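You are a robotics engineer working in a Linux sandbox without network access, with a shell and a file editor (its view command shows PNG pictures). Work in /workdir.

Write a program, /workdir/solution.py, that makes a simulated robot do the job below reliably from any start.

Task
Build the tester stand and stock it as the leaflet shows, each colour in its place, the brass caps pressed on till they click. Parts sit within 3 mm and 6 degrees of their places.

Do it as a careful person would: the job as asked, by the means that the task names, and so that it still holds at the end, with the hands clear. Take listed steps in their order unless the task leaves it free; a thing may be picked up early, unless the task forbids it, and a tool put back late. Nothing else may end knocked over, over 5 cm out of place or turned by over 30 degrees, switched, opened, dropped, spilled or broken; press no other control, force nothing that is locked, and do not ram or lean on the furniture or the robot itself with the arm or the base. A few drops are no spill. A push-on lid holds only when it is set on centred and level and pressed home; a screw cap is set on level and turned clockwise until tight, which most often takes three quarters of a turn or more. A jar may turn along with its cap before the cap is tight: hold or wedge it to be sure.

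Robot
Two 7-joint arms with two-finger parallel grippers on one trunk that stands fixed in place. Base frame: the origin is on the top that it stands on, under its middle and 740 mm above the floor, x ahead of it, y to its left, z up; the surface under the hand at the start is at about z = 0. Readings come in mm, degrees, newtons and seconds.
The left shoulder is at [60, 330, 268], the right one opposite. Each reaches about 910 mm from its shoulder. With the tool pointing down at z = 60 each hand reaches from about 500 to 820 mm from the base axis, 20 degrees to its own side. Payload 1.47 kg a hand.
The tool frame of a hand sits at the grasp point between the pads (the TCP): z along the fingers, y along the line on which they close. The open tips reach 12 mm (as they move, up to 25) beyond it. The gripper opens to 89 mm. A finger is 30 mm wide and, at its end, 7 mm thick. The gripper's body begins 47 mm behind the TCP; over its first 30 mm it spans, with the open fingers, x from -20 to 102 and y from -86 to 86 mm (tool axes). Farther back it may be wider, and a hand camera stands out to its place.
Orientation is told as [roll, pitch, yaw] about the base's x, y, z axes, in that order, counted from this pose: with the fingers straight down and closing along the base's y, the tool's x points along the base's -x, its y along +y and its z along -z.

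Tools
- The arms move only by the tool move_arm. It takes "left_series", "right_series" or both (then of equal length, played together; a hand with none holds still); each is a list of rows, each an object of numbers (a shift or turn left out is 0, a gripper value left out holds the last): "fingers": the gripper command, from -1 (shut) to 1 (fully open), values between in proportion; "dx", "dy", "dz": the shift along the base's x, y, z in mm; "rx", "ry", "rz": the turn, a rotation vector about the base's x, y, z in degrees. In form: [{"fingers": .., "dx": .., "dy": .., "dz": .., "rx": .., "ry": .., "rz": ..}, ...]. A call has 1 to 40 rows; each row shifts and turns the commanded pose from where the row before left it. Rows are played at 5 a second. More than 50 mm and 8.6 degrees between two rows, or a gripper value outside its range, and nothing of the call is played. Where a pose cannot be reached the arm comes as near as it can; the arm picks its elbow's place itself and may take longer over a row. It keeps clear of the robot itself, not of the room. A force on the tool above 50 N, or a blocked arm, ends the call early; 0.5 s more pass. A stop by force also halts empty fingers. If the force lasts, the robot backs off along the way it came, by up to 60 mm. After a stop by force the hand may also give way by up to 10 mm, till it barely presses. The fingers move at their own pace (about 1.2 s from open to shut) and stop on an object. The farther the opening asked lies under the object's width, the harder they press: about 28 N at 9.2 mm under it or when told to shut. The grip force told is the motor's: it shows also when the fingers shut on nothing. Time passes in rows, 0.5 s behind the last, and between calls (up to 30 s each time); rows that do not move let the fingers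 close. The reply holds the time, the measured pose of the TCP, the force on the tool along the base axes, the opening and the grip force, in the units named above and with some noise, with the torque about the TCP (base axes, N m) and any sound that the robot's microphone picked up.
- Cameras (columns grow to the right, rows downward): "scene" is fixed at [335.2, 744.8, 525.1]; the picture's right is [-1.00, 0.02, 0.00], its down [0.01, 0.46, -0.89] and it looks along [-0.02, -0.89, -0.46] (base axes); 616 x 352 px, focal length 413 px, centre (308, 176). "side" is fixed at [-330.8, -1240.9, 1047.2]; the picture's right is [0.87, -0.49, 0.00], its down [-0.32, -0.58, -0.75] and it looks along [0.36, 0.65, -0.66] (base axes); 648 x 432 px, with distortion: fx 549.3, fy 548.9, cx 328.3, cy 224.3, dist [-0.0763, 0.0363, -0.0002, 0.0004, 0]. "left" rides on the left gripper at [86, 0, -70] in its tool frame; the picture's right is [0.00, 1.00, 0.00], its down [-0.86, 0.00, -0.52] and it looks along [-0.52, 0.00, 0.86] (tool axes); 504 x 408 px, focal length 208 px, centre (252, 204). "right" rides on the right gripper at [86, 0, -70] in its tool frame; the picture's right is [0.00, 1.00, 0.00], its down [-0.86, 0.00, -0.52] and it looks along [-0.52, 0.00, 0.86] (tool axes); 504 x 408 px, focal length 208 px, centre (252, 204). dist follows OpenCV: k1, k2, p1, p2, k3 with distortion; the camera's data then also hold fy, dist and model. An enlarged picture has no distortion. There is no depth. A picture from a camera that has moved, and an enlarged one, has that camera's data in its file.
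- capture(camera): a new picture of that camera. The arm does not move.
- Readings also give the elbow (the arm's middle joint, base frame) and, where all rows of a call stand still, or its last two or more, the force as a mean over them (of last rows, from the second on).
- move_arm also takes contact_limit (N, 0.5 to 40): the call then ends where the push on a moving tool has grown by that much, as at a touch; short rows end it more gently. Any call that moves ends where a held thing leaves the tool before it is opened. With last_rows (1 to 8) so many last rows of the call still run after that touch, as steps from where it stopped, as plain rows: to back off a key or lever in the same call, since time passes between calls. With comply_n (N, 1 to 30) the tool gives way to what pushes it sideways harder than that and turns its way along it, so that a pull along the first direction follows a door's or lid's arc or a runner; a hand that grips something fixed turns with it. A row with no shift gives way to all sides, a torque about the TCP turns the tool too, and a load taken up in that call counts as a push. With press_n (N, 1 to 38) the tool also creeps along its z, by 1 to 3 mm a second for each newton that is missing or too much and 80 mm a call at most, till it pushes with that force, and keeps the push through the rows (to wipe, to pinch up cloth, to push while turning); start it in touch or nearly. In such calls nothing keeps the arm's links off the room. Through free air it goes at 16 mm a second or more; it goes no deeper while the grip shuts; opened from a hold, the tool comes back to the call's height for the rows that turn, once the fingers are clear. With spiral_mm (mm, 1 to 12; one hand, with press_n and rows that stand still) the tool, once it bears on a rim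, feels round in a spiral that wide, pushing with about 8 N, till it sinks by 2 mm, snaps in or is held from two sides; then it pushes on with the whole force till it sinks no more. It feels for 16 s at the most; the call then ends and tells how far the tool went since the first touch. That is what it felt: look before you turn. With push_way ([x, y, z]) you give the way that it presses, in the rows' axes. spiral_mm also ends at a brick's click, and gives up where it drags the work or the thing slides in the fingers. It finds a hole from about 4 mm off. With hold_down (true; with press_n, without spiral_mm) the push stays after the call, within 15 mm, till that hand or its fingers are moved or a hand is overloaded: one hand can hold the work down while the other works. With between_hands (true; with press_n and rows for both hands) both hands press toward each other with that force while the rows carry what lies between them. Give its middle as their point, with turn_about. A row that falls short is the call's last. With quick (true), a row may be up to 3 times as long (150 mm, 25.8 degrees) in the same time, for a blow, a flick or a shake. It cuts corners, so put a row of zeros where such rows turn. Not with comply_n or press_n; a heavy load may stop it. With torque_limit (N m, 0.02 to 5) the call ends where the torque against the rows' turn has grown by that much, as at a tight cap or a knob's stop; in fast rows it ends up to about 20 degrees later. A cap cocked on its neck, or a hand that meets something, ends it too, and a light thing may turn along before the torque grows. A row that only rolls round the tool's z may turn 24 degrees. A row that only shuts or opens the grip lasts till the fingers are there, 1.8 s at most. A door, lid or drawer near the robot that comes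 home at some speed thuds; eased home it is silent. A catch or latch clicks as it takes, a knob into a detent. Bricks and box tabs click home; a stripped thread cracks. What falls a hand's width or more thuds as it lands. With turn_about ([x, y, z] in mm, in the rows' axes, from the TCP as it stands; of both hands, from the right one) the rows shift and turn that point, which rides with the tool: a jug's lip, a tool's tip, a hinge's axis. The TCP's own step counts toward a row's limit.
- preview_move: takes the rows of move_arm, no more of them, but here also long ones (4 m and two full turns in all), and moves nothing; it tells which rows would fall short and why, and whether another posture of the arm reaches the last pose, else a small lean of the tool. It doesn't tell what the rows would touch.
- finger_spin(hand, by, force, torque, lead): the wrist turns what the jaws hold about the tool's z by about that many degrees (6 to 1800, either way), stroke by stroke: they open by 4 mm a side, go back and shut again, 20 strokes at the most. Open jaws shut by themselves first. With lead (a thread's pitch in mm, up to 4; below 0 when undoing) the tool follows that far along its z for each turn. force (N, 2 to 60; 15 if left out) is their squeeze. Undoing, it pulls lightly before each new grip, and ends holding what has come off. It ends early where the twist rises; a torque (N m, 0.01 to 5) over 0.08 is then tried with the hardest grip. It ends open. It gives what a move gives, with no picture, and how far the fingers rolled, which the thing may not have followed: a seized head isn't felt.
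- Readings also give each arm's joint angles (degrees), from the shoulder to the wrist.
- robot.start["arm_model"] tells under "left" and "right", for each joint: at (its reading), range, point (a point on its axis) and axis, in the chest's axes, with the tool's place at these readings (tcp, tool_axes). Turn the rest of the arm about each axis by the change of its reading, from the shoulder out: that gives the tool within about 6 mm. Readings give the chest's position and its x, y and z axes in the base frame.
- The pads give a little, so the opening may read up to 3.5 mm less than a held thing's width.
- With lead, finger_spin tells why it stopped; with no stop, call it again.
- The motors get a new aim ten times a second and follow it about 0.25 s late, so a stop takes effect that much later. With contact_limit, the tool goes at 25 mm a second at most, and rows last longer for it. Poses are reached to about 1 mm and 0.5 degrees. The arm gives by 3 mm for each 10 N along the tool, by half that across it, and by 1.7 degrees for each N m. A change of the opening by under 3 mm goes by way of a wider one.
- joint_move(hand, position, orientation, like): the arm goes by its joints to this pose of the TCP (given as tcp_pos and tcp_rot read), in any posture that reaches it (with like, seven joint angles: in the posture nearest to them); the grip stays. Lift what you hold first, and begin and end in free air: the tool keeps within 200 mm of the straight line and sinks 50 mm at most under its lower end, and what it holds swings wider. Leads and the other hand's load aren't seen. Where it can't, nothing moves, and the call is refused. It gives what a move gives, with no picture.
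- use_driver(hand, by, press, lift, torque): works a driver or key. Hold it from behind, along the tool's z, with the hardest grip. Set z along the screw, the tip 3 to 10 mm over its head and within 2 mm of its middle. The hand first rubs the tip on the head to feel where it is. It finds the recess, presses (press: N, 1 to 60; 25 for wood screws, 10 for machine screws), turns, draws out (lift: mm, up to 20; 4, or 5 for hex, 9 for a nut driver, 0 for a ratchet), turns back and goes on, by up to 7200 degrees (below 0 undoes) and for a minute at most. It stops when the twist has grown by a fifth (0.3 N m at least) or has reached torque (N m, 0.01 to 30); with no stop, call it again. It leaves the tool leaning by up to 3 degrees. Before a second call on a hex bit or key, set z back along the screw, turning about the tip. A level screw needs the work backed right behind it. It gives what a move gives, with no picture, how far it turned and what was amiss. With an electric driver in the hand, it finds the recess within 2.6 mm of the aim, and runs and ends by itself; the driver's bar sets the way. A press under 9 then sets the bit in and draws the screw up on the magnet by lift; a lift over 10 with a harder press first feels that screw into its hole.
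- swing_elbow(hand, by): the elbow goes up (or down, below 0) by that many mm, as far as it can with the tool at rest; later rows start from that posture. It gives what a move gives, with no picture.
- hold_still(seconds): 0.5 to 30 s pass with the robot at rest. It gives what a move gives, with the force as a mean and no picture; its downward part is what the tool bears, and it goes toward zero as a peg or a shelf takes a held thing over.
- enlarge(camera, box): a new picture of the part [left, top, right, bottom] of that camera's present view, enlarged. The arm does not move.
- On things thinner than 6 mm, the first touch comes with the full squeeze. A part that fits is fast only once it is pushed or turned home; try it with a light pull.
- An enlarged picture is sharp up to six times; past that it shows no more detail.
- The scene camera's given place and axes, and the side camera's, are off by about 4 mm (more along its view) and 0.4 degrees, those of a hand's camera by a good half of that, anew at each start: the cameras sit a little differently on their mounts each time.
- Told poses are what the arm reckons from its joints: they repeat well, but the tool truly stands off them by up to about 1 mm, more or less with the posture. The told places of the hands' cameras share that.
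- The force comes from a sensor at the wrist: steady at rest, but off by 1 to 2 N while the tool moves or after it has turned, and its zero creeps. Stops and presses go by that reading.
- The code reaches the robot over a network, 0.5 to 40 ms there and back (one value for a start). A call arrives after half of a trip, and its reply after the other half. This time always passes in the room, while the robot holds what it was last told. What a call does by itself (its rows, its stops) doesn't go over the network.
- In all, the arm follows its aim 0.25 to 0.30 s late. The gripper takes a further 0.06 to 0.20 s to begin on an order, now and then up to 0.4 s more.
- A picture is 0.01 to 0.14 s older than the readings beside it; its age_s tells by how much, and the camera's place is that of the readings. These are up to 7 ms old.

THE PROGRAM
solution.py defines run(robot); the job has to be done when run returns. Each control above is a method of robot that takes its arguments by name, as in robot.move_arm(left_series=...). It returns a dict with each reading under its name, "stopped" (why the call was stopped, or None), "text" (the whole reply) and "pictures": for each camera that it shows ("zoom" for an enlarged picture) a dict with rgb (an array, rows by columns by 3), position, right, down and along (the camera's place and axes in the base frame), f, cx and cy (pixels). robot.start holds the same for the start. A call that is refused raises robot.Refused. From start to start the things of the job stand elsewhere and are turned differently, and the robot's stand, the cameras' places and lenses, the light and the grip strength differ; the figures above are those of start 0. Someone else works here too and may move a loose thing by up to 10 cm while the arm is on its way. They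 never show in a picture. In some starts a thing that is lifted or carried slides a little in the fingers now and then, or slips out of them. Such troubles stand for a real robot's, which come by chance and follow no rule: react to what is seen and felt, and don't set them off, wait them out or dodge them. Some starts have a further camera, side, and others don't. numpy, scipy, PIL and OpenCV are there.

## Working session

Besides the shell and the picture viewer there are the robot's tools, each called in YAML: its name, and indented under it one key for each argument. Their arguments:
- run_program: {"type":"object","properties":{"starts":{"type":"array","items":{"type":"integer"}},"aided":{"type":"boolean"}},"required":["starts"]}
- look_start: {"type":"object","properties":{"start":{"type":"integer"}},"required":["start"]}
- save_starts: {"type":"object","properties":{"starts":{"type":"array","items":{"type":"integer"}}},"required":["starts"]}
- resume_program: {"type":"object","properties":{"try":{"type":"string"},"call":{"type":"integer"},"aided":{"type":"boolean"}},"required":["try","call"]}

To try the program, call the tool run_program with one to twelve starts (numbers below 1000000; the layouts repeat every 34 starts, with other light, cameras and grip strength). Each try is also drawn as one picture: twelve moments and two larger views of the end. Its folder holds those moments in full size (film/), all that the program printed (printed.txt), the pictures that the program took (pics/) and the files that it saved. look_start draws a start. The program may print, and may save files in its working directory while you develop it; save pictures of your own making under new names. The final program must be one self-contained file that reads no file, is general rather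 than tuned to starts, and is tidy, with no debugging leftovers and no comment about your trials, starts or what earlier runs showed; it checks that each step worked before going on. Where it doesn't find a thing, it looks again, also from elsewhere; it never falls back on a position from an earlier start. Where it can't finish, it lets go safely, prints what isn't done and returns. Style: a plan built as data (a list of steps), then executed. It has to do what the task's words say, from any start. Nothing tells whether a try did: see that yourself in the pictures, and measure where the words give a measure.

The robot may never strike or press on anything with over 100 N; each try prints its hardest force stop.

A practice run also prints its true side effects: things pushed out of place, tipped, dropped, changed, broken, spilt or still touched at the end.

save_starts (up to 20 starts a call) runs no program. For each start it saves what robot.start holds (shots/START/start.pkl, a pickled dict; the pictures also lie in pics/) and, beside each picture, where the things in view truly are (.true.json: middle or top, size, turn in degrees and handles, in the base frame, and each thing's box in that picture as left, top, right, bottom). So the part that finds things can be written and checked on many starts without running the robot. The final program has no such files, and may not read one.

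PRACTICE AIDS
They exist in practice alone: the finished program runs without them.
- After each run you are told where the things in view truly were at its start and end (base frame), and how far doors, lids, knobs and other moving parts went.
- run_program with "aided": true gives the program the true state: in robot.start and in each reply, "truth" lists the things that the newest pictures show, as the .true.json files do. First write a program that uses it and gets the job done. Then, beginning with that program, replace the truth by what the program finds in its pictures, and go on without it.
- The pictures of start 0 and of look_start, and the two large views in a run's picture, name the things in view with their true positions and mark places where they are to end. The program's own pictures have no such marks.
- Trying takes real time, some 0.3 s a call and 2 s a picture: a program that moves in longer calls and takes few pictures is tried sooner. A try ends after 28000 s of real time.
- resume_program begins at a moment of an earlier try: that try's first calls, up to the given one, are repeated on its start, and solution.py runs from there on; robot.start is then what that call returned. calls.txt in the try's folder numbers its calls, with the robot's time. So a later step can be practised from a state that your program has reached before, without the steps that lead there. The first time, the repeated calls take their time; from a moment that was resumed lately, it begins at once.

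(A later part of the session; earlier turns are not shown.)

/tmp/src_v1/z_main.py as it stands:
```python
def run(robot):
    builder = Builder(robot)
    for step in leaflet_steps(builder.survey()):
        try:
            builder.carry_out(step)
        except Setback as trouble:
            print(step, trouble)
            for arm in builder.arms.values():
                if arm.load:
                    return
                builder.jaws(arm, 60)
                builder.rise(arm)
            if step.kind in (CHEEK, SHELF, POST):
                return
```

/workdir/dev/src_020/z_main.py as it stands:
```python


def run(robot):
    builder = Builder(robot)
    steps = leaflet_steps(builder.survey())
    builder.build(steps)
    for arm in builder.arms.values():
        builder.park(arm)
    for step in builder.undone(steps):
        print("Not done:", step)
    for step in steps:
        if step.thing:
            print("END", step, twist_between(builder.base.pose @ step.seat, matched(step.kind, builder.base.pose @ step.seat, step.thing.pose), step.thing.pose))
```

```bash
cd /workdir && sed -n 278,306p src/d_vision.py; cat src/g_grasping.py
```

```text
            arm.mount = twisted(arm.mount, twist)[0]
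    near = (strength * np.exp(-0.5 * ((places - (slopes @ step)[:, None]) / (1.3 * width)) ** 2)).max(1)
    shares = [slant * np.concatenate([np.full(len(f.points), p is owner) for owner, _, f in found]) for p in priors]
    return [Fit(p.thing.kind, T, near @ share / (share.sum() + 5), paint_share(p.thing, T[None], p.sights)[0],
                share.sum()) for p, T, share in zip(priors, poses, shares)]


def lowest(kind, poses):
    return apply(poses, kind.corners)[..., 2].min(-1)


def guesses(thing, sights, rest, floors, count, random):
    """Poses that lay a level edge of the thing on an edge that is seen beside its colour."""
    kind, spots = thing.kind, []
    for sight in sights:
        view, camera = sight.view, sight.view.camera()
        tint = np.max([view.tint(thing.colour if name == "own" else name) for name in kind.paint
                       if name != "dark"], 0)
        grain = view.grain(1)
        v, u = np.nonzero((cv2.dilate(cv2.blur(tint, (2, 2)), np.ones((5, 5))) > 0.55)
                          & (np.hypot(grain[..., 0], grain[..., 1]) > 0.3))
        normal = np.arctan2(grain[v, u, 1], grain[v, u, 0]) / 2
        pixels = np.c_[u, v]
        rays = [view.rays(p) @ camera[:3, :3].T for p in (pixels, pixels + np.c_[-np.sin(normal), np.cos(normal)])]
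        depth = sight.depth[v // DEPTH_CELL, u // DEPTH_CELL]
        found = np.hstack([np.tile(camera[:3, 3], (len(u), 1)), rays[0], np.cross(*rays), depth[:, None]])
        spots.append(found[(rays[0][:, 2] < -0.2) & (camera[2, 3] + depth * rays[0][:, 2] < max(floors) + 8)])
    spots = np.vstack(spots)
    if not len(spots):
# ---------------------------------------------------------------- choosing a grasp

TILTS = [side * tilt for tilt in (8, 15, 22, 30, 37, 45, 52, 60, 75, 90) for side in (1, -1)] + [0]
PAD = 15.5
RELEASE_GAP = 7.0
STANDOFF = 75.0
WORST_COST = 16.0

# The jaws come with `opening` and shut to `width`. `hold` is the part's pose in the tool frame,
# `part` its pose on the table.
Grasp = namedtuple("Grasp", "cost width opening hold")
Reach = namedtuple("Reach", "cost part joints")
Choice = namedtuple("Choice", "cost thing arm grasp pick place")


def grasps(grips, frame=np.eye(4), spare=16.0):
    """The ways to take each grip, given in `frame`; the hand may lean about its closing line."""
    out = []
    for grip, tilt in itertools.product(grips, TILTS):
        sine, cosine = np.sin(np.radians(tilt)), np.cos(np.radians(tilt))
        ahead = (grip.reach - PAD * cosine) * np.clip(tilt / 45, -1, 1)
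        tool = (frame @ turn(z=grip.across) @ shift(grip.x - ahead, 0, grip.tip + PAD * abs(sine))
                @ turn(y=tilt) @ DOWN @ shift(z=-tip_reach(grip.width)))
        out.append(Grasp(grip.cost + (tilt / 40) ** 2 + abs(tilt) / 100, grip.width,
                         min(grip.width + spare, OPEN), inverse(tool)))
    return out


def alike(kind, T):
    """All poses in which the part looks as it does at T."""
    if kind.round and abs(T[2, 2]) < 0.999:
        level = unit(np.cross(UP, T[:3, 2]))
        T = pose(T[:3, 3], np.c_[np.cross(level, T[:3, 2]), level, T[:3, 2]])
    return [T @ turn(z=twist) for twist in kind.turns]


def laid(kind, rest):
    """The pose in which the part lies as `rest` says, with its middle over the origin."""
    return pose([*-apply(rest, kind.middle)[:2], -lowest(kind, rest)]) @ rest


def rest_of(kind, T):
    """The nearest attitude in which the part lies on one of its six sides."""
    sides = [turn(*way) for way in ((0, 0, 0), (180, 0, 0), (90, 0, 0), (-90, 0, 0), (0, 90, 0), (0, -90, 0))]
    return max(sides, key=lambda rest: rest[2, :3] @ alike(kind, T)[0][2, :3])


def handholds(thing):
    """Grasps across a part as it lies; they serve to put it elsewhere."""
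    lying = laid(thing.kind, rest_of(thing.kind, thing.pose))
    size = np.ptp(apply(lying, thing.kind.corners), axis=0)
    grips = [Grip(across, size[1 - k], x, max(size[2] / 2 - 12, 1.5), min(size[k] / 2 - 1.5, 14),
                  1 + size[1 - k] / 80 + abs(x) / 60)
             for k, across in ((0, 0), (1, 90), (0, 180), (1, 270)) if size[1 - k] < OPEN - 8
             for x in span(45 * (size[k] > 200), 45)]
    return grasps(grips, inverse(lying), 10.0)


class Planner(Finder):
    """Finds a hand, a grasp and postures that take a thing from where it is to a goal."""

    # The more whim, the less likely it is that a choice that has failed is made again.
    whim = 0.0

    def approaches(self, thing, grasp, poses, opening):
        """Those poses of the thing at which the open hand can come straight down on it."""
        poses = np.array(poses).reshape(-1, 4, 4)
        poses = poses[(poses @ inverse(grasp.hold))[:, 2, 2] < -0.2]
        if not len(poses):
            return []
        tools = np.array([shift(z=lift) @ poses @ inverse(grasp.hold) for lift in (0, 8, 25, 50, 80, 120)])
        balls, solids = hand_balls(opening), self.solids(thing) + MAST + FEET
        clear = room(carried(tools, balls), solids + [TABLE], 15.0)
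        shut = room(carried(tools[0], finger_balls(grasp.width)), solids + [TABLE], 5.0)
        own = room(carried(np.linalg.inv(poses) @ tools, balls), thing.kind.solids, 5.0)
        free = np.vstack([clear, shut + 1, own]).min(0) > 1.2
        cost = (1.5 * ramp(clear[1:].min(0), 8, 1) + ramp(tools[0, :, 2, 2], -0.75, -0.25)
                + self.whim * self.random.random(len(poses)))
        return sorted(zip(cost[free], poses[free]), key=lambda option: option[0])

    def reach(self, arm, thing, grasp, approaches, bound):
        """The approach that suits the arm best, if it costs less than the bound."""
        body = np.vstack([hand_balls(grasp.opening), carried(grasp.hold, thing.kind.balls)])
        parked = link_poses(self.other(arm).hand, PARKED)
        others = np.vstack([*link_balls(self.other(arm).hand, parked), carried(parked[-1], hand_balls(OPEN))])
        solids, best = self.solids(thing), None
        options = []
        for cost, part in approaches:
            joints = postures(arm.hand, part @ inverse(grasp.hold), 5.0)
            if len(joints):
                costs = cost + strain(arm.hand, joints)
                order = np.argsort(costs)[:24]
                options.append((costs[order], part, joints[order]))
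        for costs, part, joints in sorted(options, key=lambda option: option[0][0]):
            if costs[0] > bound:
                break
            spare = self.arm_room(arm, joints, body, solids, others).min(1)
            costs = np.where(spare > 0, costs + ramp(spare, 30, 0), np.inf)
            cost, low = costs.min(), joints[np.argmin(costs)]
            if cost < bound:
                high = self.nearest_posture(arm, shift(z=110) @ part @ inverse(grasp.hold), low)
                if (high is not None and np.abs(high - low).max() < 45
                        and self.arm_room(arm, high, body, solids, others).min() > 0):
                    best, bound = Reach(cost, part, low), cost
        return best

    def choose(self, thing, starts, goals, options, bound=WORST_COST):
        """The best of the optional grasps to take the thing from a start to a goal, or None."""
        best = None
        starts, goals = ([T for given in poses for T in alike(thing.kind, given)] for poses in (starts, goals))
        for grasp in sorted(options, key=lambda grasp: grasp.cost):
            if grasp.cost + 1.2 > bound:
                break
            picks = self.approaches(thing, grasp, starts, grasp.opening)
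            places = picks and self.approaches(thing, grasp, goals, grasp.width + RELEASE_GAP)
            for arm in self.arms.values() if places else ():
                cost = grasp.cost + 0.4 * (np.abs(self.other(arm).joints - PARKED).max() > 12)
                pick = self.reach(arm, thing, grasp, picks, bound - cost - 0.3)
                place = pick and self.reach(arm, thing, grasp, places, bound - cost - pick.cost)
                if place:
                    bound = cost + pick.cost + place.cost
                    best = Choice(bound, thing, arm, grasp, pick, place)
        return best

    def usable(self, thing):
        """The grasps of any sort with which some arm can take the thing from where it is."""
        return [grasp for grasp in grasps(thing.kind.grips) + handholds(thing)
                if any(self.holds(thing, thing.pose, [grasp]))]

    def holds(self, thing, T, options):
        """Each of the optional grasps with each arm that can have it on the thing at this pose."""
        for grasp in options:
            approaches = self.approaches(thing, grasp, alike(thing.kind, T), grasp.opening)
            for arm in self.arms.values():
                reach = self.reach(arm, thing, grasp, approaches, WORST_COST - grasp.cost)
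                if reach:
                    yield Choice(grasp.cost + reach.cost, thing, arm, grasp, reach, reach)

    def meeting(self, first, second, twist):
        """The two moves, joined at a pose of the thing in the air that suits both arms; or None."""
        thing, moves, best, bound = first.thing, (first, second), None, 10.0
        frames = twisted(np.eye(4), np.c_[self.random.uniform((300, -150, 390), (480, 150, 480), (1500, 3)),
                                          Rotation.random(1500, self.random).as_rotvec(degrees=True)])
        parts = frames[:, None] @ pose(-thing.kind.middle) @ np.array([np.eye(4), turn(z=twist)])
        tools = parts @ np.array([inverse(move.grasp.hold) for move in moves])
        facing = (tools[..., 2, 2] < 0.15) & (tools[..., 1, 2] * [SIDE[move.arm.hand] for move in moves] < -0.3)
        for pair, hands in itertools.islice(zip(parts[facing.all(1)], tools[facing.all(1)]), 40):
            reaches = [self.reach(move.arm, thing, move.grasp, [(0, part)], bound) for move, part in zip(moves, pair)]
            if all(reaches) and reaches[0].cost + reaches[1].cost < bound:
                limbs = [np.vstack(link_balls(move.arm.hand, link_poses(move.arm.hand, reach.joints)))
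                         for move, reach in zip(moves, reaches)]
                hands = carried(hands, hand_balls(OPEN))
                back = self.nearest_posture(
                    second.arm, pair[1] @ inverse(second.grasp.hold) @ shift(z=-STANDOFF), reaches[1].joints)
                if (back is not None and np.abs(back - reaches[1].joints).max() < 30
                        and min(ball_room(limbs[k], np.vstack([limbs[1 - k], hands[1 - k]])) for k in (0, 1)) > 35
                        and room(hands, self.solids(thing) + MAST).min() > 35):
                    bound = reaches[0].cost + reaches[1].cost
                    best = first._replace(place=reaches[0]), second._replace(pick=reaches[1]._replace(joints=back))
        return best

    def relay(self, thing, seat):
        """Two moves that take a long part to its seat from hand to hand, or None."""
        if thing.kind.radius < 100:
            return None
        ways = itertools.product(self.holds(thing, thing.pose, handholds(thing)),
                                 self.holds(thing, seat, grasps(thing.kind.grips)), thing.kind.turns)
        backing = np.array([shift(z=-back) for back in np.linspace(0, STANDOFF, 4)])

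        def apart(first, second, twist):
            giver = carried(inverse(first.grasp.hold) @ backing, hand_balls(first.grasp.width + RELEASE_GAP))
            taker = carried(turn(z=twist) @ inverse(second.grasp.hold) @ backing, hand_balls(second.grasp.opening))
            return min(ball_room(giver[0], taker).min(), ball_room(giver, taker[0]).min()) > 22

        ways = sorted((way for way in ways if way[0].arm is not way[1].arm), key=lambda way: way[0].cost + way[1].cost)
        meetings = (self.meeting(*way) for way in ways if apart(*way))
        return next(filter(None, itertools.islice(meetings, 8)), None)

    def clear_spots(self, thing, count=6):
        """Clear places on the table or on a board, amid the other things; the handiest come first."""
        others = self.resting(thing)
        sides = [other.middle()[1] for other in others]
        points = lattice(np.arange(160, 580, 20), np.arange(min(sides), max(sides), 20), [0])
        probes = np.c_[points, np.zeros(len(points))]
        low = room(probes[:, None], self.solids(thing) + MAST + FEET, 100.0)
        for board in (other for other in others if other.kind is BOARD):
            inside = (BOARD.corners.max(0) - np.abs(apply(inverse(board.pose), points)))[:, :2].min(1)
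            beside = room(probes[:, None] + [0, 0, 9, 0], self.solids(thing, board), 100.0)
            low, points[inside > 0, 2] = np.where(inside > 0, np.minimum(inside, beside), low), 9
        high = room(probes[:, None] + [0, 0, 110, 0], self.solids(thing) + MAST + FEET, 130.0)
        stretch = np.min([np.abs(np.linalg.norm((points - at)[:, :2], axis=1) - 400) for at in SHOULDER.values()], 0)
        cost = (3 * ramp(low, 80, 20) + 2 * ramp(high, 130, 60) + stretch / 100
                + np.linalg.norm(points - thing.middle(), axis=1) / 400)
        spots = []
        for k in np.argsort(cost):
            if low[k] > 25 and len(spots) < count and all(np.linalg.norm(points[k] - spot) > 110 for spot in spots):
                spots.append(points[k])
        return spots

    def poses_at(self, thing, spot, rest):
        """The poses in which the thing lies at a spot as `rest` says, clear of all else."""
        kind = thing.kind
        yaws = [0] if kind.round and abs(rest[2, 2]) > 0.5 else range(0, 360, 45)
        poses = np.array([pose(spot) @ turn(z=yaw) @ laid(kind, rest) for yaw in yaws])
        floor = [other for other in self.resting() if other.kind is BOARD and spot[2] > 0]
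        return list(poses[room(carried(poses, kind.balls), self.solids(thing, *floor) + MAST + FEET) > 12])

    def detour(self, thing, seat):
        """A move to a clear spot, from where the thing gets to its seat in one or two more."""
        options = self.choose(thing, [seat], [seat], grasps(thing.kind.grips)) and self.usable(thing)
        for spot in self.clear_spots(thing) if options else ():
            goals = [seat]
            for rest in thing.kind.rests:
                onward = self.choose(thing, self.poses_at(thing, spot, rest), goals, grasps(thing.kind.grips), 10)
                if onward:
                    goals.append(onward.pick.part)
                    choice = self.choose(thing, [thing.pose], goals[-1:], options)
                    if choice:
                        return choice
        for spot in self.clear_spots(thing) if options else ():
            if np.linalg.norm(spot - thing.middle()) > 80:
                rest = rest_of(thing.kind, thing.pose)
                choice = self.choose(thing, [thing.pose], self.poses_at(thing, spot, rest), options)
                if choice:
                    return choice
        return None

    def clearing(self, thing, seat, movable):
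        """A move that takes another part out of the way of the thing, or off its seat."""
        balls = carried(np.array([thing.pose, seat]), thing.kind.balls)
        near = {other: room(balls, other.solids(), 100.0).min() for other in movable if other is not thing}
        for other in sorted((other for other in near if near[other] < 100), key=near.get)[:4]:
            known, other.pose = other.pose, None
            helps = self.usable(thing) and self.choose(thing, [seat], [seat], grasps(thing.kind.grips))
            other.pose = known
            options = helps and self.usable(other)
            for spot in self.clear_spots(other) if options else ():
                if room(balls, [block((1, 1, 1), spot)], 200.0).min() > 140:
                    goals = [T for rest in (np.eye(4), rest_of(other.kind, known)) for T in self.poses_at(other, spot, rest)]
                    choice = self.choose(other, [known], goals, options)
                    if choice:
                        return choice
        return None
```

```bash
cd /workdir && cat src/h_building.py src/z_main.py
```

```text
# ---------------------------------------------------------------- the plan


class Step:
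    """One part goes `depth` deep into its seat on the base.

    It rests on the parts of the steps in `bearers`; those of the steps in `lids` shut its way in.
    """

    def __init__(self, kind, colour, seat, depth, bearers=(), click=False):
        self.kind, self.colour, self.seat, self.depth = kind, colour, seat, depth
        self.bearers, self.click, self.lids = bearers, click, ()
        self.socket = self.thing = None
        self.clicked, self.tries, self.setbacks = False, 0, 0

    def __str__(self):
        return f"{Thing(self.kind, self.colour)} at {self.seat[0, 3]:+.0f} mm"


def leaflet_steps(colours):
    """The leaflet's steps in their order, for these colours of the columns."""
    columns = list(zip(colours, COLUMNS))
    cheeks = [Step(CHEEK, None, shift(x, 26, 10) @ turn(z=90), 16) for x in (-132, 132)]
    shelf = Step(SHELF, None, shift(0, 26, 70), 20, cheeks)
    bottles = [Step(BOTTLE, colour, shift(x, 26, 75), 15, [shelf]) for colour, x in columns]
    jars = [Step(JAR, colour, shift(x, -32, 10), 16) for colour, x in columns]
    plates = [Step(PLATE, colour, shift(x, -72, 10), 16) for colour, x in columns]
    posts = [Step(POST, None, shift(x, 70, 10), 16) for x in (-110, 110)]
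    sign = Step(SIGN, None, shift(0, 70, 166), 66, posts)
    caps = sign.lids = [Step(CAP, None, shift(z=212) @ post.seat, 10, [post], click=True) for post in posts]
    return [*cheeks, shelf, *bottles, *jars, *plates, *posts, sign, *caps]


# ---------------------------------------------------------------- keeping track of the table


class Surveyor(Planner):
    """Knows the things of the job and where their seats are."""

    def __init__(self, robot):
        super().__init__(robot)
        self.base, self.leaflet, self.rack, self.board = (Thing(kind) for kind in (BASE, LEAFLET, RACK, BOARD))
        layout = leaflet_steps(COLOURS)
        self.seats = [Socket(step.kind, self.base, step.seat) for step in layout]
        self.sockets = [Socket(kind, self.rack, T) for kind, T, _ in RACK_PLACES] + self.seats
        self.parts = sorted((Thing(step.kind, step.colour) for step in layout),
                            key=lambda part: all(part.kind is not kind for kind, *_ in RACK_PLACES))
        self.things = [self.base, self.leaflet, self.rack, self.board, *self.parts]
        self.locked, self.movable = [], self.parts

    def missing(self):
        return [thing for thing in self.things if thing.pose is None]

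    def find(self, things, views):
        """Searches the views for those of the things that have no pose."""
        for thing in things:
            if thing.pose is None and thing not in self.locked:
                fit = self.search(thing, views)
                if fit and convincing(fit) and fit.count > len(thing.kind.edges) / 8:
                    self.settle(thing, fit.pose)
                    self.track(thing, views)

    def refresh(self, views):
        """Searches the views for what is lost, and for what is not at its place any more."""
        if views:
            self.find(self.things, views)
            gone = []
            for thing in self.resting(*self.locked):
                if (thing.pose is not None and refuted(self.still_fit(thing, self.sights(thing, views)))
                        and not self.track(thing, views)):
                    self.settle(thing, None)
                    gone.append(thing)
            self.find(gone, views)

    def examine(self, thing):
        """Looks at a part closely from all round, to be sure how it lies."""
        views = self.look_round(thing.middle(), max(90, thing.kind.radius + 30))
        if views:
            fits = [self.near_fit(thing, views), self.search(thing, views)]
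            fit = likeliest([fit for fit in fits if fit], 0)
            flipped = self.fit(thing, self.sights(thing, views), fit.pose @ thing.kind.flip, LOOSE / 3)
            fit = max(fit, flipped, key=merit)
            self.settle(thing, fit.pose if plausible(self.supported(thing, fit)) else None)
            self.refresh(views)
        thing.doubtful = thing.pose is None

    def survey(self):
        """Finds everything on the table, and gives the steps that the leaflet shows."""
        flat, views, colours = [self.base, self.rack, self.board], [], None
        self.keep_out = [UNSEEN] + fences(-520, 520)
        for again in range(3):
            views += self.sweep(UNSEEN_TOP + 30, bool(again))
            for arm in self.arms.values():
                arm.cast = colour_cast([arm.wide["rgb"]] + [view.rgb for view in views if view.arm is arm])
            for count in (1, 4):
                self.find(self.things[:count], views)
                self.calibrate(flat, views)
            self.find(self.parts, views)
            colours = self.leaflet.pose is not None and self.read_leaflet(self.leaflet, views)
            if colours and not self.missing():
                break
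        if not colours or self.base.pose is None:
            raise Setback("the base is not found" if colours else "the leaflet cannot be read")
        sides = [thing.middle()[1] for thing in self.resting()]
        self.keep_out = fences(min(sides) - 120, max(sides) + 120)
        for arm in reversed(self.arms.values()):
            views += self.circle(arm, min(
                (thing for thing in flat if thing.pose is not None),
                key=lambda t: abs(np.linalg.norm(t.middle() - SHOULDER[arm.hand]) - 450) - 130 * (t is self.base)).middle())
        self.calibrate(flat, views)
        for thing in self.resting():
            thing.doubtful = not thing.upright()
        steps = leaflet_steps(colours)
        for step, socket in zip(steps, self.seats):
            step.socket = socket
        return steps

    def seat(self, step):
        """Where the part has to end, given how the base and the bearers really stand."""
        T = step.socket.pose()
        if len(step.bearers) == 1:
            bearer, = step.bearers
            drawn = bearer.socket.pose()
            return matched(bearer.kind, bearer.thing.pose, drawn) @ inverse(drawn) @ T
        if step.bearers:
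            first, second = (apply(b.thing.pose, UP * b.kind.corners[:, 2].max()) for b in step.bearers)
            return pose([*(first + second)[:2] / 2, T[2, 3]]) @ turn(z=heading(second - first))
        return T

    def suited(self, step):
        return [thing for thing in self.parts if (thing.kind, thing.colour) == (step.kind, step.colour)]

    def undone(self, steps):
        """Notes which part sits in each seat, and gives the steps that are still to do."""
        for step in steps:
            step.thing = next((thing for thing in self.suited(step) if thing.socket is step.socket), None)
            step.clicked &= step.thing is not None
        done = [step for step in steps if step.thing and step.click == step.clicked]
        self.locked = [fast.thing for step in done for fast in ([step] if step.click else step.bearers)]
        self.movable = [thing for thing in self.parts if thing not in [step.thing for step in done]]
        return [step for step in steps if step not in done]


# ---------------------------------------------------------------- building

WIGGLES = (1.0, 1.7, 2.5, 3.3)
PECKS = sorted(lattice(span(1.8, 0.9), span(0.7, 0.7), [0]), key=lambda spot: np.linalg.norm(spot * [1, 1.5, 0]))[1:]
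TRIES = 10


class Builder(Surveyor):
    """Carries out the steps."""

    def pick(self, choice, wary):
        """Takes a thing; looks at it on the way down, and if wary also at its neighbours."""
        thing, arm, grasp = choice.thing, choice.arm, choice.grasp
        self.park(self.other(arm))
        self.hover(arm, choice.pick.part @ inverse(grasp.hold), choice.pick.joints)
        wide = [self.look(arm)] if wary else []
        for other in self.resting(thing) if wary else ():
            near = not other.socket and min(solid_distance(solid, thing.middle()) for solid in other.solids()) < 160
            if near and refuted(self.still_fit(other, self.sights(other, wide))) and not self.track(other, wide):
                raise Setback(f"the {other} is not where it was")
        views = []
        for height in (22, 0):
            views.append(self.look(arm, thing.corners()))
            if not self.follow(thing, views):
                self.settle(thing, None)
                raise Setback(f"the {thing} is not where it was")
            part = matched(thing.kind, thing.pose, choice.pick.part)
            if misfit(thing.kind, part, choice.pick.part) > 12:
                raise Setback(f"the {thing} has moved")
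            tool = part @ inverse(grasp.hold)
            self.glide(arm, shift(z=height) @ tool, 30 if height else 3,
                       width=grasp.opening, contact_limit=8 if height else 5)
            if arm.tool[2, 3] > tool[2, 3] + height + 3:
                thing.doubtful = True
                raise Setback(f"something is in the way of the {thing}")
        if not self.clasp(choice, part):
            thing.doubtful = True
            raise Setback(f"the jaws missed the {thing}")
        self.rise(arm)

    def clasp(self, choice, part):
        """Shuts the jaws on the thing, which has the pose `part`; tells whether they hold it."""
        thing, arm, grasp = choice.thing, choice.arm, choice.grasp
        self.jaws(arm, 0)
        if max(grasp.width - 3.8, 1.5) < arm.width < grasp.width + 2:
            offset = twist_between(arm.tool, arm.tool @ grasp.hold, part)
            arm.load, arm.gripped, thing.socket = thing, arm.width, None
            arm.hold = twisted(np.eye(4), offset * [1, 0, 1, 0, 1, 0])[0] @ grasp.hold
        return bool(arm.load)

    def hand_over(self, first, second):
        """Passes the load from the hand of the first move to that of the second."""
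        thing, giver, taker = first.thing, first.arm, second.arm
        self.travel(giver, first.place.joints)
        self.travel(taker, second.pick.joints)
        if not self.track_load(giver, [self.look(giver), self.look(giver, thing.corners())]):
            raise Setback(f"the {thing} is not seen in the fingers")
        part = matched(thing.kind, thing.pose, second.pick.part)
        tool = part @ inverse(second.grasp.hold)
        self.glide(taker, tool @ shift(z=-STANDOFF), width=second.grasp.opening)
        if self.glide(taker, tool, 5, contact_limit=4):
            giver.load = None
            giver.load = None if self.clasp(second, part) else thing
        free = taker if giver.load else giver
        self.jaws(free, free.width + RELEASE_GAP + 1)
        self.glide(free, free.aim @ shift(z=-STANDOFF), 8)
        self.park(free)
        if giver.load:
            raise Setback(f"the {taker.hand} hand does not get hold of the {thing}")

    def glance(self, arm, step):
        """A wide and a close view of the load and its seat."""
        near = np.vstack([arm.load.corners(), apply(self.seat(step), step.kind.corners)])
        return [self.look(arm), self.look(arm, near)]

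    def take_aim(self, arm, step, views):
        """Sees where the seat is; gives the tool's goal."""
        if not self.track(self.base, views[-2:]):
            raise Setback("the base is not where it was")
        for bearer in (under.thing for under in step.bearers):
            fit = self.fit(bearer, self.sights(bearer, views), bearer.pose, SWAYED, bearer.pose)
            if fit.edges > 0.4:
                bearer.pose = fit.pose
            elif fit.edges < 0.3 and refuted(fit):
                raise Setback(f"the {bearer} is not where it was")
        return matched(step.kind, self.seat(step), arm.load.pose) @ inverse(arm.hold)

    def line_up(self, arm, step, slid):
        """Brings the load, which may have slid, to just above its seat; tells whether the way was free."""
        views = self.glance(arm, step)
        if slid and not self.track_load(arm, views):
            raise Setback(f"the {arm.load} is not seen in the fingers")
        if not self.glide(arm, shift(z=step.depth + 5) @ self.take_aim(arm, step, views), contact_limit=5):
            return False
        tool = self.take_aim(arm, step, views + self.glance(arm, step))
        for _ in range(3):
            if misfit(step.kind, shift(z=arm.tool[2, 3] - tool[2, 3]) @ tool @ arm.hold, arm.load.pose) < 0.6:
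                break
            self.glide(arm, shift(z=step.depth + 4) @ tool @ inverse(arm.tool) @ arm.aim, contact_limit=5)
        return True

    def lower(self, arm, distance):
        """Lets the tool down slowly, till it has gone that far or touches something."""
        rows = int(np.ceil(distance))
        for first in range(0, rows, 40):
            if self.climb(arm, [-distance / rows] * min(rows - first, 40), contact_limit=3)["stopped"]:
                return

    def sink(self, arm, step):
        """Lowers the load into its seat and tells whether it is home.

        Where it catches it is wiggled; over bearers, which would sway along, it is set on anew.
        """
        def proud():
            return arm.load.pose[2, 3] - self.seat(step)[2, 3]

        first = arm.aim
        self.lower(arm, proud() + 1)
        remedies, before = list(PECKS if step.bearers else WIGGLES), step.depth - 2
        while proud() > 2.5 and (remedies or proud() < before - 2) and not (step.click and self.clicked):
            sinking, before = proud() < before - 2, proud()
            if sinking:
                self.push(arm, 6, int(3 + min(proud(), 30) / 3))
            elif step.bearers:
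                spot = apply(first, remedies.pop(0)) - arm.aim[:3, 3]
                self.play(arm, np.c_[[2.5 * UP, spot * [1, 1, 0]], np.zeros((2, 3))])
                self.lower(arm, proud() + 1)
            else:
                self.wiggle(arm, remedies.pop(0))
        for force in (8, 13, 18) if step.click else (8,):
            if -3 < proud() < step.depth - 4 and (force == 8 or not self.clicked):
                self.push(arm, force, 4)
        self.ease(arm)
        return self.clicked if step.click else abs(proud()) < 2.5

    def release(self, arm):
        arm.load = None
        self.jaws(arm, arm.width + RELEASE_GAP + 1)
        self.rise(arm)

    def put(self, arm, step, reach):
        """Carries the load to the step's seat, puts it in and lets go."""
        thing, taken, self.clicked = arm.load, arm.hold, False
        self.hover(arm, reach.part @ inverse(arm.hold), reach.joints)
        for slid in (True, True, False, True):
            if not slid:
                arm.hold, thing.pose = taken, arm.tool @ taken
            if self.line_up(arm, step, slid) and self.sink(arm, step) or step.click and self.clicked:
                thing.pose, thing.socket, step.clicked = step.socket.pose(), step.socket, step.click
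                return self.release(arm)
            self.track_load(arm, [self.look(arm), self.look(arm, thing.corners())])
            tool = matched(step.kind, self.seat(step), thing.pose) @ inverse(arm.hold)
            if arm.tool[2, 3] < tool[2, 3] + step.depth - 3:
                self.glide(arm, pose([*arm.tool[:2, 3], tool[2, 3] + step.depth + 3], tool[:3, :3]), 3, contact_limit=8)
            self.rise(arm)
        thing.doubtful = True
        raise Setback(f"the {thing} does not go in")

    def confirm(self, arm, thing, step):
        """Checks by sight that the part stays in its seat, and right down in it."""
        views = [self.look(arm), self.look(arm, thing.corners())]
        self.track(self.base, views)
        if step.clicked:
            return
        sights = self.sights(thing, views)
        fit = likeliest([self.still_fit(thing, sights), self.fit(thing, sights, shift(z=8) @ thing.pose, PROUD)], 0.15)
        if plausible(fit):
            self.settle(thing, fit.pose)
        elif not self.track(thing, views):
            self.settle(thing, None)
        if thing.socket is not step.socket:
            thing.doubtful = True
            raise Setback(f"the {thing} is not seen in its seat")

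    def set_down(self, arm, reach):
        """Carries the load to a clear spot, lowers it till it rests there and lets go."""
        thing = arm.load
        self.hover(arm, reach.part @ inverse(arm.hold), reach.joints)
        self.track_load(arm, [self.look(arm), self.look(arm, thing.corners())])
        tool = matched(thing.kind, reach.part, thing.pose) @ inverse(arm.hold)
        if self.glide(arm, shift(z=8) @ tool, contact_limit=4):
            self.lower(arm, 10)
        self.release(arm)
        if not self.track(thing, [self.look(arm), self.look(arm, thing.corners())]):
            self.settle(thing, None)
            raise Setback(f"the {thing} does not stay where it was put")

    def carry_out(self, step):
        """Puts a part into the step's seat, or makes a move that has to come before that."""
        loose = [thing for thing in self.suited(step) if thing in self.movable and thing.pose is not None]
        for thing in loose:
            if thing.doubtful:
                self.examine(thing)
        loose = [thing for thing in loose if thing.pose is not None]
        if not step.click and any(thing.socket is step.socket for thing in loose):
            return
        if not loose or self.base.pose is None:
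            raise Setback("the part or the base is not found")
        if any(lid.clicked for lid in step.lids):
            raise Setback("the way into the seat is shut")
        seat, self.whim = self.seat(step), max(step.setbacks - 1, 0)
        choices = [self.choose(thing, [thing.pose], [seat], grasps(thing.kind.grips)) for thing in loose]
        direct = min(filter(None, choices), key=lambda choice: choice.cost, default=None)
        moves = [direct] if direct else next(filter(None, (self.relay(thing, seat) for thing in loose)), None)
        if moves:
            self.pick(moves[0], wary=not step.setbacks)
            if not direct:
                self.hand_over(*moves)
            self.put(moves[-1].arm, step, moves[-1].place)
            return self.confirm(moves[-1].arm, moves[-1].thing, step)
        movable = [thing for thing in self.movable if thing.pose is not None]
        choice = next(filter(None, itertools.chain((self.detour(thing, seat) for thing in loose),
                                                   (self.clearing(thing, seat, movable) for thing in loose))), None)
        if not choice:
            for thing in loose:
                thing.doubtful = True
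            raise Setback("there is no way to take the part")
        self.pick(choice, wary=not step.setbacks)
        self.set_down(choice.arm, choice.place)

    def unload(self, arm):
        """Puts the load down at a clear spot, if the arm reaches one."""
        thing, grasp = arm.load, Grasp(0, arm.gripped, arm.gripped + RELEASE_GAP, arm.hold)
        self.rise(arm)
        self.park(self.other(arm))
        for lift, rest, spot in itertools.product((0, 5, 15), thing.kind.rests, self.clear_spots(thing)):
            goals = [shift(z=lift) @ T for goal in self.poses_at(thing, spot, rest) for T in alike(thing.kind, goal)]
            reach = self.reach(arm, thing, grasp, self.approaches(thing, grasp, goals, grasp.opening), 10)
            if reach:
                return self.set_down(arm, reach)

    def let_go(self, arm):
        """Frees the hand and lifts it; a load is first put down, at worst right where it is."""
        if arm.load:
            with contextlib.suppress(Setback):
                self.unload(arm)
        if arm.load:
            arm.load.doubtful = True
            self.glide(arm, shift(z=-arm.load.corners()[:, 2].min() - 3) @ arm.aim, contact_limit=4)
        if arm.load or arm.squeeze > 2:
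            self.release(arm)
        self.rise(arm)

    def recover(self, thorough):
        """Frees the hands and finds out how things stand after a setback."""
        for arm in self.arms.values():
            if arm.load or np.abs(arm.joints - PARKED).max() > 12:
                self.let_go(arm)
                self.jaws(arm, OPEN)
                self.refresh([self.look(arm)])
        for thing in self.missing():
            if thing.pose is None and thing.lost_at is not None:
                place, thing.lost_at = thing.lost_at * [1, 1, 0], None
                self.refresh(self.look_round(place))
                thorough |= thing.pose is None
        if thorough:
            self.refresh(self.sweep(CRUISE, True))

    def build(self, steps):
        """Does the steps in their order, till a last look all round shows that they hold."""
        upset = reviewed = thorough = False
        for _ in range(4 * len(steps)):
            step = None
            try:
                if upset:
                    upset = False
                    self.recover(thorough)
                undone = self.undone(steps)
                due = [step for step in undone if step.kind is undone[0].kind and step.tries < TRIES]
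                if due:
                    step, reviewed = min(due, key=lambda step: step.setbacks // 3), False
                    step.tries += 1
                    self.carry_out(step)
                elif undone or reviewed:
                    return
                else:
                    reviewed = True
                    self.refresh(self.look_round(self.base.middle(), 170))
            except Setback as trouble:
                print(f"{step or 'looking round'}: {trouble}")
                upset = True
                if step:
                    step.setbacks += 1
                    thorough = step.setbacks % 3 == 0 or any(t.pose is None for t in (self.base, *self.suited(step)))

    def withdraw(self):
        """Leaves both hands empty and clear of the work."""
        for arm in self.arms.values():
            for action in (self.let_go, self.park):
                with contextlib.suppress(Setback):
                    action(arm)


def run(robot):
    builder = Builder(robot)
    try:
        steps = builder.survey()
    except Setback as trouble:
        builder.withdraw()
        print("Nothing is done:", trouble)
        return
    builder.build(steps)
    builder.withdraw()
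    undone = builder.undone(steps)
    print("Not done: " + "; ".join(map(str, undone)) if undone else "The stand is built and stocked.")
```

```bash
cd /workdir && cat dev/dbg.py dev/drop.py dev/replay.py dev/t19.py dev/stats.py dev/ed.py; ls runs | tail -40
```

```text
# ---- development logging
import pickle as _pickle, time as _time, traceback as _tb, builtins as _b
np.set_printoptions(suppress=True, precision=1, linewidth=200)
class _D: log=None; t=0; looks=[]; calls=0; cap=1000; hook=None; b=None; truth=None
class _Cap(Exception): pass
def _log(*a):
    if _D.log is None: _D.log=open('log.txt','w')
    _b.print('%4d %4.0f'%(_D.calls,_D.t),*a,file=_D.log,flush=True)
def print(*a):
    _log('##',*a); _b.print(_D.calls,*a)
def _wrap(cls,name,after=None,before=None):
    old=getattr(cls,name)
    def new(self,*a,**k):
        c=before(self,*a,**k) if before else None
        r=old(self,*a,**k)
        if after: after(self,r,c,*a,**k)
        return r
    setattr(cls,name,new)
class _Robot:
    def __init__(s,r): s.r=r; s.start=r.start; s.Refused=r.Refused
    def __getattr__(s,n):
        f=getattr(s.r,n)
        def g(**k):
            _D.calls+=1
            if _D.calls>_D.cap or _time.process_time()>2500: raise _Cap()
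            try: r=f(**k)
            except s.Refused as e: _log('REFUSED',n,str(e)[:200]); raise
            _D.t=r.get('t',_D.t); _D.truth=r.get('truth')
            tx=r.get('text','')
            for l in tx.split('\n'):
                if any(w in l for w in('sound','heard','click','thud','went since')): _log('   TEXT',l[:200])
            return r
        return g
def _state(m): return [(t.kind.name,t.colour,t.pose,m.sockets.index(t.socket) if t.socket else None) for t in m.things]
def _look(m,v,c,arm,*a,**k):
    v.n=_D.calls; _D.b=m
    _D.looks.append(dict(n=_D.calls,truth=_D.truth,hand=arm.hand,tool=arm.tool,mount=arm.mount,cast=arm.cast,f=v.f,centre=v.centre,width=arm.width,joints={h:x.joints for h,x in m.arms.items()},other=m.other(arm).balls(),load=m.things.index(arm.load) if arm.load else None,things=_state(m)))
_wrap(Finder,'look',_look)
_names={id(v):k for k,v in dict(FLAT=FLAT,LOOSE=LOOSE,STANDING=STANDING,STILL=STILL,FIRM=FIRM,SWAYED=SWAYED,PROUD=PROUD,GRIPPED=GRIPPED,SLID=SLID,SLIPPED=SLIPPED).items()}
def _fit(m,f,c,thing,sights,expected,sigma,frame=None):
    fr=central(thing.kind,expected[None])[0] if frame is None else frame
    if len(sights)<5: _log('  fit',thing,[s.view.n for s in sights],'%d/%d n%d'%(100*f.edges,100*f.paint,f.count),_names.get(id(sigma),''),twist_between(fr,expected,f.pose),'' if plausible(f) else 'BAD')
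_wrap(Finder,'fit',_fit)
_wrap(Finder,"search",lambda m,f,c,thing,views,*a,**k:_log('  search',thing,f and ('%d/%d n%d'%(100*f.edges,100*f.paint,f.count),apply(f.pose,thing.kind.middle).round().tolist(),round(angle(f.pose[:3,2],UP))),'' if convincing(f) else 'BAD'))
_wrap(Finder,'calibrate',lambda m,r,c,th,views:_log('  mounts',len(views),*[twist_between(np.eye(4),np.eye(4),a.mount).round(2).tolist() for a in m.arms.values()]))
def _play(m,r,c,arm,steps,width=None,**o):
    _log('  play',arm.hand[0],len(steps),np.sum(steps,0),'w%.1f'%arm.width,'F',arm.force,'err',np.r_[arm.tool[:3,3]-arm.aim[:3,3],rotvec(arm.tool@inverse(arm.aim))],'moved',arm.tool[:3,3]-c[:3,3],r['stopped'] or '')
_wrap(Mover,'play',_play,lambda m,arm,*a,**k:arm.tool)
_wrap(Mover,'swing',lambda m,r,c,arm,j,*a:_log('  swing',arm.hand[0],arm.joints.round().astype(int).tolist(),arm.tool[:3,3].round(),'dq %.0f'%np.abs(arm.joints-j).max()))
def _pick(m,ch,*a,**k):
    th=ch.thing
    _log('PICK',th,th.middle().round(),'tilt %d'%angle(th.pose[:3,2],UP),ch.arm.hand,'%.1f'%ch.cost,'w%g'%ch.grasp.width,'lean %d'%round(np.degrees(np.arctan2(ch.grasp.hold[0,2],-ch.grasp.hold[2,2]))),'to',apply(ch.place.part,th.kind.middle).round(),'tilt %d'%angle(ch.place.part[:3,2],UP))
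_wrap(Builder,'pick',None,_pick)
_wrap(Builder,'sink',lambda m,r,c,arm,step:_log('SINK',step,r,'proud %.1f'%(arm.load.pose[2,3]-m.seat(step)[2,3]),'calls',_D.calls-c,'at',twist_between(step.socket.pose(),matched(step.kind,step.socket.pose(),arm.load.pose),arm.load.pose)),lambda *a:_D.calls)
_wrap(Builder,'examine',lambda m,r,c,th:_log('EXAMINED',th,th.pose is not None and (th.middle().round().tolist(),round(angle(th.pose[:3,2],UP)))))
_wrap(Builder,'survey',lambda m,r,c:_log('SURVEYED',[str(t) for t in m.missing()],'pinned',sum(bool(t.socket) for t in m.parts),'base',m.base.middle(),'%.1f'%heading(m.base.pose[:3,0])))
_run=run
def run(robot):
    t=_time.time()
    try: _run(_Robot(robot))
    except _Cap: print('CAPPED')
    except Exception: _log(_tb.format_exc()); _b.print(_tb.format_exc()[-300:])
    _log('END real %.0f cpu %.0f'%(_time.time()-t,_time.process_time()))
    _pickle.dump(_D.looks,open('looks.pkl','wb'))


# ---- development: forced drops
_D.cap=1350; _D.plan=None; _D.pending=None; _D.seen={}
def _release(m,arm):
    _log('DROP',arm.load,arm.load.middle().round())
    m.jaws(arm,arm.width+9); m.jaws(arm,0)
def _after_pick(m,r,c,ch,*a,**k):
    if _D.plan is None:
        _D.rng=g=np.random.default_rng(int(abs(m.base.middle()[:2].round(-1)@[1000,1]))+SALT)
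        _D.plan=[(KINDS[i],g.integers(COUNT[KINDS[i]])) for i in g.choice(len(KINDS),NDROP,replace=False,p=np.array(WEIGHT)/sum(WEIGHT))]
    kind=ch.thing.kind; n=_D.seen[kind]=_D.seen.get(kind,-1)+1
    if (kind,n) in _D.plan:
        if _D.rng.random()<0.45: _release(m,ch.arm)
        _D.pending=_D.rng.uniform(0.15,0.9)
_wrap(Builder,'pick',_after_pick)
def _before_swing(m,arm,joints,*a):
    if _D.pending and arm.load:
        u,_D.pending=_D.pending,None
        m.swing(arm,arm.joints+(joints-arm.joints)*u); _release(m,arm)
_wrap(Mover,'swing',None,_before_swing)
_wrap(Builder,'hand_over',lambda m,r,c,a,b:_log('HANDED',a.thing),lambda m,a,b:_log('HANDOVER',a.thing,'%.1f %.1f'%(a.place.cost,b.pick.cost),'then w%g'%b.grasp.width))
KINDS=[CHEEK,SHELF,BOTTLE,JAR,PLATE,POST,SIGN,CAP]; COUNT={CHEEK:2,SHELF:1,BOTTLE:4,JAR:4,PLATE:4,POST:2,SIGN:1,CAP:2}
SALT=0; NDROP=4; WEIGHT=[1,1,1,1,1.3,1.2,1.6,1.6]
from vis import *
import lib
np.set_printoptions(suppress=True,precision=1,linewidth=200)
K={k.name:k for k in (LEAFLET,BASE,RACK,BOARD,CHEEK,POST,SIGN,PLATE,SHELF,BOTTLE,JAR,CAP)}
class Run:
    def __init__(s,d):
        s.d=glob.glob(f'/workdir/runs/{d}*')[0] if not d.startswith('/') else d
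        s.L={l['n']:l for l in pickle.load(open(s.d+'/looks.pkl','rb'))}
        P=sorted((p for p in glob.glob(s.d+'/pics/*.png') if '/000_' not in p),key=lambda p:int(p.split('/')[-1].split('_')[0])); s.P=dict(zip(sorted(s.L),P[max(len(P)-len(s.L),0):]))
    def finder(s,n):
        l=s.L[n]; f=Finder.__new__(Finder); f.random=np.random.default_rng(0); f.keep_out=[]; f.sockets=[]; f.arms={h:Arm(h) for h in HANDS}; f.things=[]
        for k,c,T,h in l['things']:
            t=Thing(K[k],c); t.pose=T; f.things.append(t)
        return f
    def view(s,n,f):
        l=s.L[n]; a=f.arms[l['hand']]; a.tool,a.mount,a.cast,a.width,a.joints=l['tool'],l['mount'],l['cast'],l['width'],l['joints'][l['hand']]
        a.load=f.things[l['load']] if l['load'] is not None else None
        rgb=cv2.imread(s.P[n])[:,:,::-1]
        balls=np.vstack([a.limbs(),l['other']])
        bl=placed(a.tool,hand_solids(a.width))+MAST+[block([1.8*r]*3,at) for *at,r in balls]
        return View(dict(f=l['f'],cx=l['centre'][0]+.5,cy=l['centre'][1]+.5,rgb=rgb),a,bl)
    def after(s,n):
        ks=sorted(s.L); i=ks.index(n)
        while i+1<len(ks) and ks[i+1]==ks[i]+1: i+=1
        return ks[min(i+1,len(ks)-1)]
def paint(f,v,scale=1,gain=1.4,only=None):
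    im=cv2.resize(np.clip(v.rgb[:,:,::-1]*gain,0,255).astype(np.uint8),None,fx=scale,fy=scale,interpolation=cv2.INTER_CUBIC)
    for th in only or f.things:
        if th.pose is None: continue
        m=f.sights(th,[v])[0].matches(th.kind,th.pose,2)
        if m is None: continue
        for u,w in ((v.pixels(apply(inverse(v.camera()),m.points))+0.5)*scale-0.5).round().astype(int):
            if u>=0 and w>=0: im[w:w+2,u:u+2]=(0,255,0) if th is v.arm.load else (0,0,255)
    return im
if __name__=='__main__':
    ims=[]
    for a in sys.argv[1:]:
        if '_' in a: R=Run(a); continue
        n=int(a); f=R.finder(R.after(n)); l=R.L[n]; l2=R.L[R.after(n)]
        if l['load'] is not None:
            f.things[l['load']].pose=l['tool']@inverse(l2['tool'])@f.things[l['load']].pose if l2['load']==l['load'] else l['things'][l['load']][2]
        im=paint(f,R.view(n,f)); cv2.putText(im,str(n),(3,13),0,.45,(0,255,255),1); ims.append(im)
    mont(ims,min(len(ims),3 if len(ims) in(3,5,6,9) else 4))
from replay import *
import time
class Rb:
    def __init__(s): pass
def survey(run):
    R=Run(run); ks=sorted(R.L)[:8]
    b=Surveyor.__new__(Surveyor)
    old=Finder.__init__
    def init(self,robot):
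        self.arms={h:Arm(h) for h in HANDS}; self.keep_out=[]; self.random=np.random.default_rng(int(os.environ.get('SEED',0)))
    Finder.__init__=init; Surveyor.__init__(b,None); Finder.__init__=old
    views=[]
    for n in ks:
        R.L[n]['load']=None; R.L[n]['mount']=np.eye(4); views.append(R.view(n,b))
    for arm in b.arms.values(): arm.cast=colour_cast([v.rgb for v in views if v.arm is arm])
    sc={}; os_=b.search
    def search(th,v):
        f=os_(th,v); sc[th]=f; return f
    b.search=search
    t=time.time()
    for count in (1,4):
        b.find(b.things[:count],views); b.calibrate([b.base,b.rack,b.board],views)
    b.find(b.parts,views)
    print(run,'%.0fs'%(time.time()-t),'missing',[str(t) for t in b.missing()],'pinned',sum(bool(t.socket) for t in b.parts),
      *['| %s %s t%d %d/%d'%(str(th)[:9],th.middle().round().astype(int).tolist(),angle(th.pose[:3,2],UP),100*sc[th].edges,100*sc[th].paint) for th in b.parts if th.pose is not None and (th.kind is CAP or not th.upright() or merit(sc[th])<0.7)],flush=True)
    return b,views
import os
if __name__=='__main__':
    for r in sys.argv[1:]:
        try: survey(r)
        except Exception as e: print(r,'ERR',repr(e))
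import sys,glob,re,collections
a=collections.defaultdict(list)
for p in sys.argv[1:]:
  for f in sorted(glob.glob(f'/workdir/runs/{p}*/log.txt')):
    for l in open(f):
        m=re.search(r'SINK (?:purple |pink |green |yellow )?(.*) at [-+]\d+ mm (True|False) proud \S+ calls (\d+)',l)
        if m: a[m[1]].append(('' if m[2]=='True' else 'F')+m[3])
for k,v in a.items(): print(k,dict(sorted(collections.Counter(v).items(),key=lambda x:(len(x[0]),x[0]))))
def sub(path, old, new, count=1):
    path='/workdir/'+path
    s=open(path).read(); assert old in s, (path, old); open(path,'w').write(s.replace(old,new,count))
016_start15
016_start2
017_start14
018_start14
019_start14
020_start13
020_start14
020_start15
020_start2
021_start14
021_start2
022_start13
022_start14
022_start15
022_start2
023_start13
024_start0
024_start1
024_start10
024_start11
024_start12
024_start3
024_start4
024_start5
024_start6
024_start7
024_start8
024_start9
025_start0
025_start11
025_start13
025_start14
025_start16
025_start17
025_start18
025_start19
025_start2
025_start5
025_start7
025_start8
```

```bash
cd /workdir && grep -n "HANDOVER\|HANDED" runs/025_*/log.txt | cut -c1-150; for s in 7 2; do echo == $s; grep -n "DROP\|##\|PICK header\|EXAMINED header" runs/025_start$s/log.txt | tail -32 | cut -c1-170; done
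```

```text
runs/025_start19/log.txt:526: 235  501 HANDOVER shelf 0.1 0.2 then w50
runs/025_start19/log.txt:539: 246  518 HANDED shelf
== 7
1573: 655 1216 ## purple serum bottle at -93 mm: the purple serum bottle slipped out of the fingers
2093: 990 1740 PICK header sign [ 339. -451.   35.] tilt 0 right 0.2 w4 lean 0 to [210. -41. 192.] tilt 0
2105:1000 1754 DROP header sign [ 354. -408.  175.]
2108:1002 1757 ## header sign at +0 mm: the header sign slipped out of the fingers
2179:1032 1812 EXAMINED header sign ([347.0, -386.0, 27.0], 92)
2180:1032 1812 PICK header sign [ 347. -386.   27.] tilt 91 right 2.4 w52 lean 0 to [359. -16. 477.] tilt 40
2191:1038 1825 ## header sign at +0 mm: the jaws missed the header sign
2247:1050 1842 EXAMINED header sign ([345.0, -380.0, 27.0], 92)
2248:1050 1842 PICK header sign [ 345. -380.   27.] tilt 91 right 2.8 w52 lean 29 to [317.  -2. 394.] tilt 54
2259:1056 1857 ## header sign at +0 mm: the jaws missed the header sign
2332:1090 1921 EXAMINED header sign ([345.0, -373.0, 27.0], 91)
2333:1090 1921 PICK header sign [ 345. -373.   27.] tilt 91 right 2.8 w52 lean 29 to [438. -80. 396.] tilt 79
2344:1096 1936 ## header sign at +0 mm: the jaws missed the header sign
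2400:1108 1958 EXAMINED header sign ([345.0, -373.0, 27.0], 91)
2401:1108 1958 PICK header sign [ 345. -373.   27.] tilt 91 right 2.5 w52 lean 0 to [442. 123. 462.] tilt 40
2412:1114 1971 ## header sign at +0 mm: the jaws missed the header sign
2470:1126 1989 EXAMINED header sign ([349.0, -383.0, 26.0], 79)
2471:1126 1989 PICK header sign [ 349. -383.   26.] tilt 78 right 3.3 w52 lean 0 to [ 378. -110.  450.] tilt 65
2482:1132 2009 ## header sign at +0 mm: the jaws missed the header sign
2553:1163 2061 EXAMINED header sign ([352.0, -396.0, 25.0], 77)
2554:1163 2061 PICK header sign [ 352. -396.   25.] tilt 77 right 2.9 w52 lean -8 to [314. -90. 408.] tilt 53
2565:1169 2079 ## header sign at +0 mm: the jaws missed the header sign
2622:1180 2095 EXAMINED header sign ([355.0, -402.0, 25.0], 79)
2623:1180 2095 PICK header sign [ 355. -402.   25.] tilt 78 right 3.4 w52 lean -8 to [393. 117. 395.] tilt 54
2634:1186 2114 ## header sign at +0 mm: the jaws missed the header sign
2690:1198 2131 EXAMINED header sign ([350.0, -394.0, 25.0], 82)
2691:1198 2131 PICK header sign [ 350. -394.   25.] tilt 82 right 3.0 w52 lean -8 to [427.  65. 446.] tilt 76
2702:1204 2149 ## header sign at +0 mm: the jaws missed the header sign
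2773:1236 2202 EXAMINED header sign ([353.0, -404.0, 25.0], 79)
2774:1236 2202 PICK header sign [ 353. -404.   25.] tilt 78 right 3.2 w52 lean 44 to [363.  69. 434.] tilt 51
2785:1242 2222 ## header sign at +0 mm: the jaws missed the header sign
2815:1247 2230 ## Not done: header sign at +0 mm; brass cap at -110 mm; brass cap at +110 mm
== 2
864: 427  742 ## yellow cream jar at +93 mm: something is in the way of the yellow cream jar
1178: 642 1067 PICK header sign [ 345. -450.   35.] tilt 0 right 0.1 w4 lean 0 to [ 414. -252.  192.] tilt 0
1190: 652 1080 DROP header sign [ 384. -384.  215.]
1193: 654 1082 ## header sign at +0 mm: the header sign slipped out of the fingers
1264: 683 1134 EXAMINED header sign ([369.0, -352.0, 27.0], 91)
1265: 683 1134 PICK header sign [ 369. -352.   27.] tilt 91 right 2.4 w52 lean 0 to [345.  35. 480.] tilt 59
1276: 689 1148 ## header sign at +0 mm: the jaws missed the header sign
1336: 701 1166 EXAMINED header sign ([371.0, -372.0, 27.0], 90)
1337: 701 1166 PICK header sign [ 371. -372.   27.] tilt 89 right 2.9 w52 lean 37 to [443.  32. 434.] tilt 54
1348: 707 1182 ## header sign at +0 mm: the jaws missed the header sign
1417: 735 1235 EXAMINED header sign ([372.0, -398.0, 27.0], 90)
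1418: 735 1235 PICK header sign [ 372. -398.   27.] tilt 89 right 2.9 w52 lean 0 to [472. 134. 467.] tilt 33
1429: 741 1249 ## header sign at +0 mm: the jaws missed the header sign
1492: 753 1268 EXAMINED header sign ([372.0, -418.0, 27.0], 88)
1493: 753 1268 PICK header sign [ 372. -418.   27.] tilt 87 right 2.9 w52 lean 0 to [ 448. -122.  415.] tilt 35
1504: 759 1280 ## header sign at +0 mm: the jaws missed the header sign
1563: 772 1299 EXAMINED header sign ([372.0, -422.0, 23.0], 93)
1564: 772 1299 PICK header sign [ 372. -422.   23.] tilt 92 right 3.1 w52 lean -8 to [ 315. -143.  433.] tilt 68
1575: 778 1313 ## header sign at +0 mm: the jaws missed the header sign
1647: 812 1373 EXAMINED header sign ([370.0, -430.0, 23.0], 93)
1648: 812 1373 PICK header sign [ 370. -430.   23.] tilt 92 right 2.6 w52 lean 0 to [333.  -7. 428.] tilt 33
1659: 818 1387 ## header sign at +0 mm: the jaws missed the header sign
1716: 831 1406 EXAMINED header sign ([367.0, -442.0, 23.0], 93)
1717: 831 1406 PICK header sign [ 367. -442.   23.] tilt 93 right 3.6 w52 lean -8 to [319. -49. 397.] tilt 21
1728: 837 1420 ## header sign at +0 mm: the jaws missed the header sign
1786: 849 1439 EXAMINED header sign ([369.0, -430.0, 23.0], 93)
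1787: 849 1439 PICK header sign [ 369. -430.   23.] tilt 93 right 2.6 w52 lean 0 to [460. -95. 409.] tilt 55
1798: 855 1453 ## header sign at +0 mm: the jaws missed the header sign
1864: 884 1502 EXAMINED header sign ([374.0, -421.0, 23.0], 93)
1865: 884 1502 PICK header sign [ 374. -421.   23.] tilt 92 right 4.4 w52 lean 0 to [323. 104. 475.] tilt 57
1876: 890 1516 ## header sign at +0 mm: the jaws missed the header sign
1904: 895 1524 ## Not done: header sign at +0 mm; brass cap at -110 mm; brass cap at +110 mm
```

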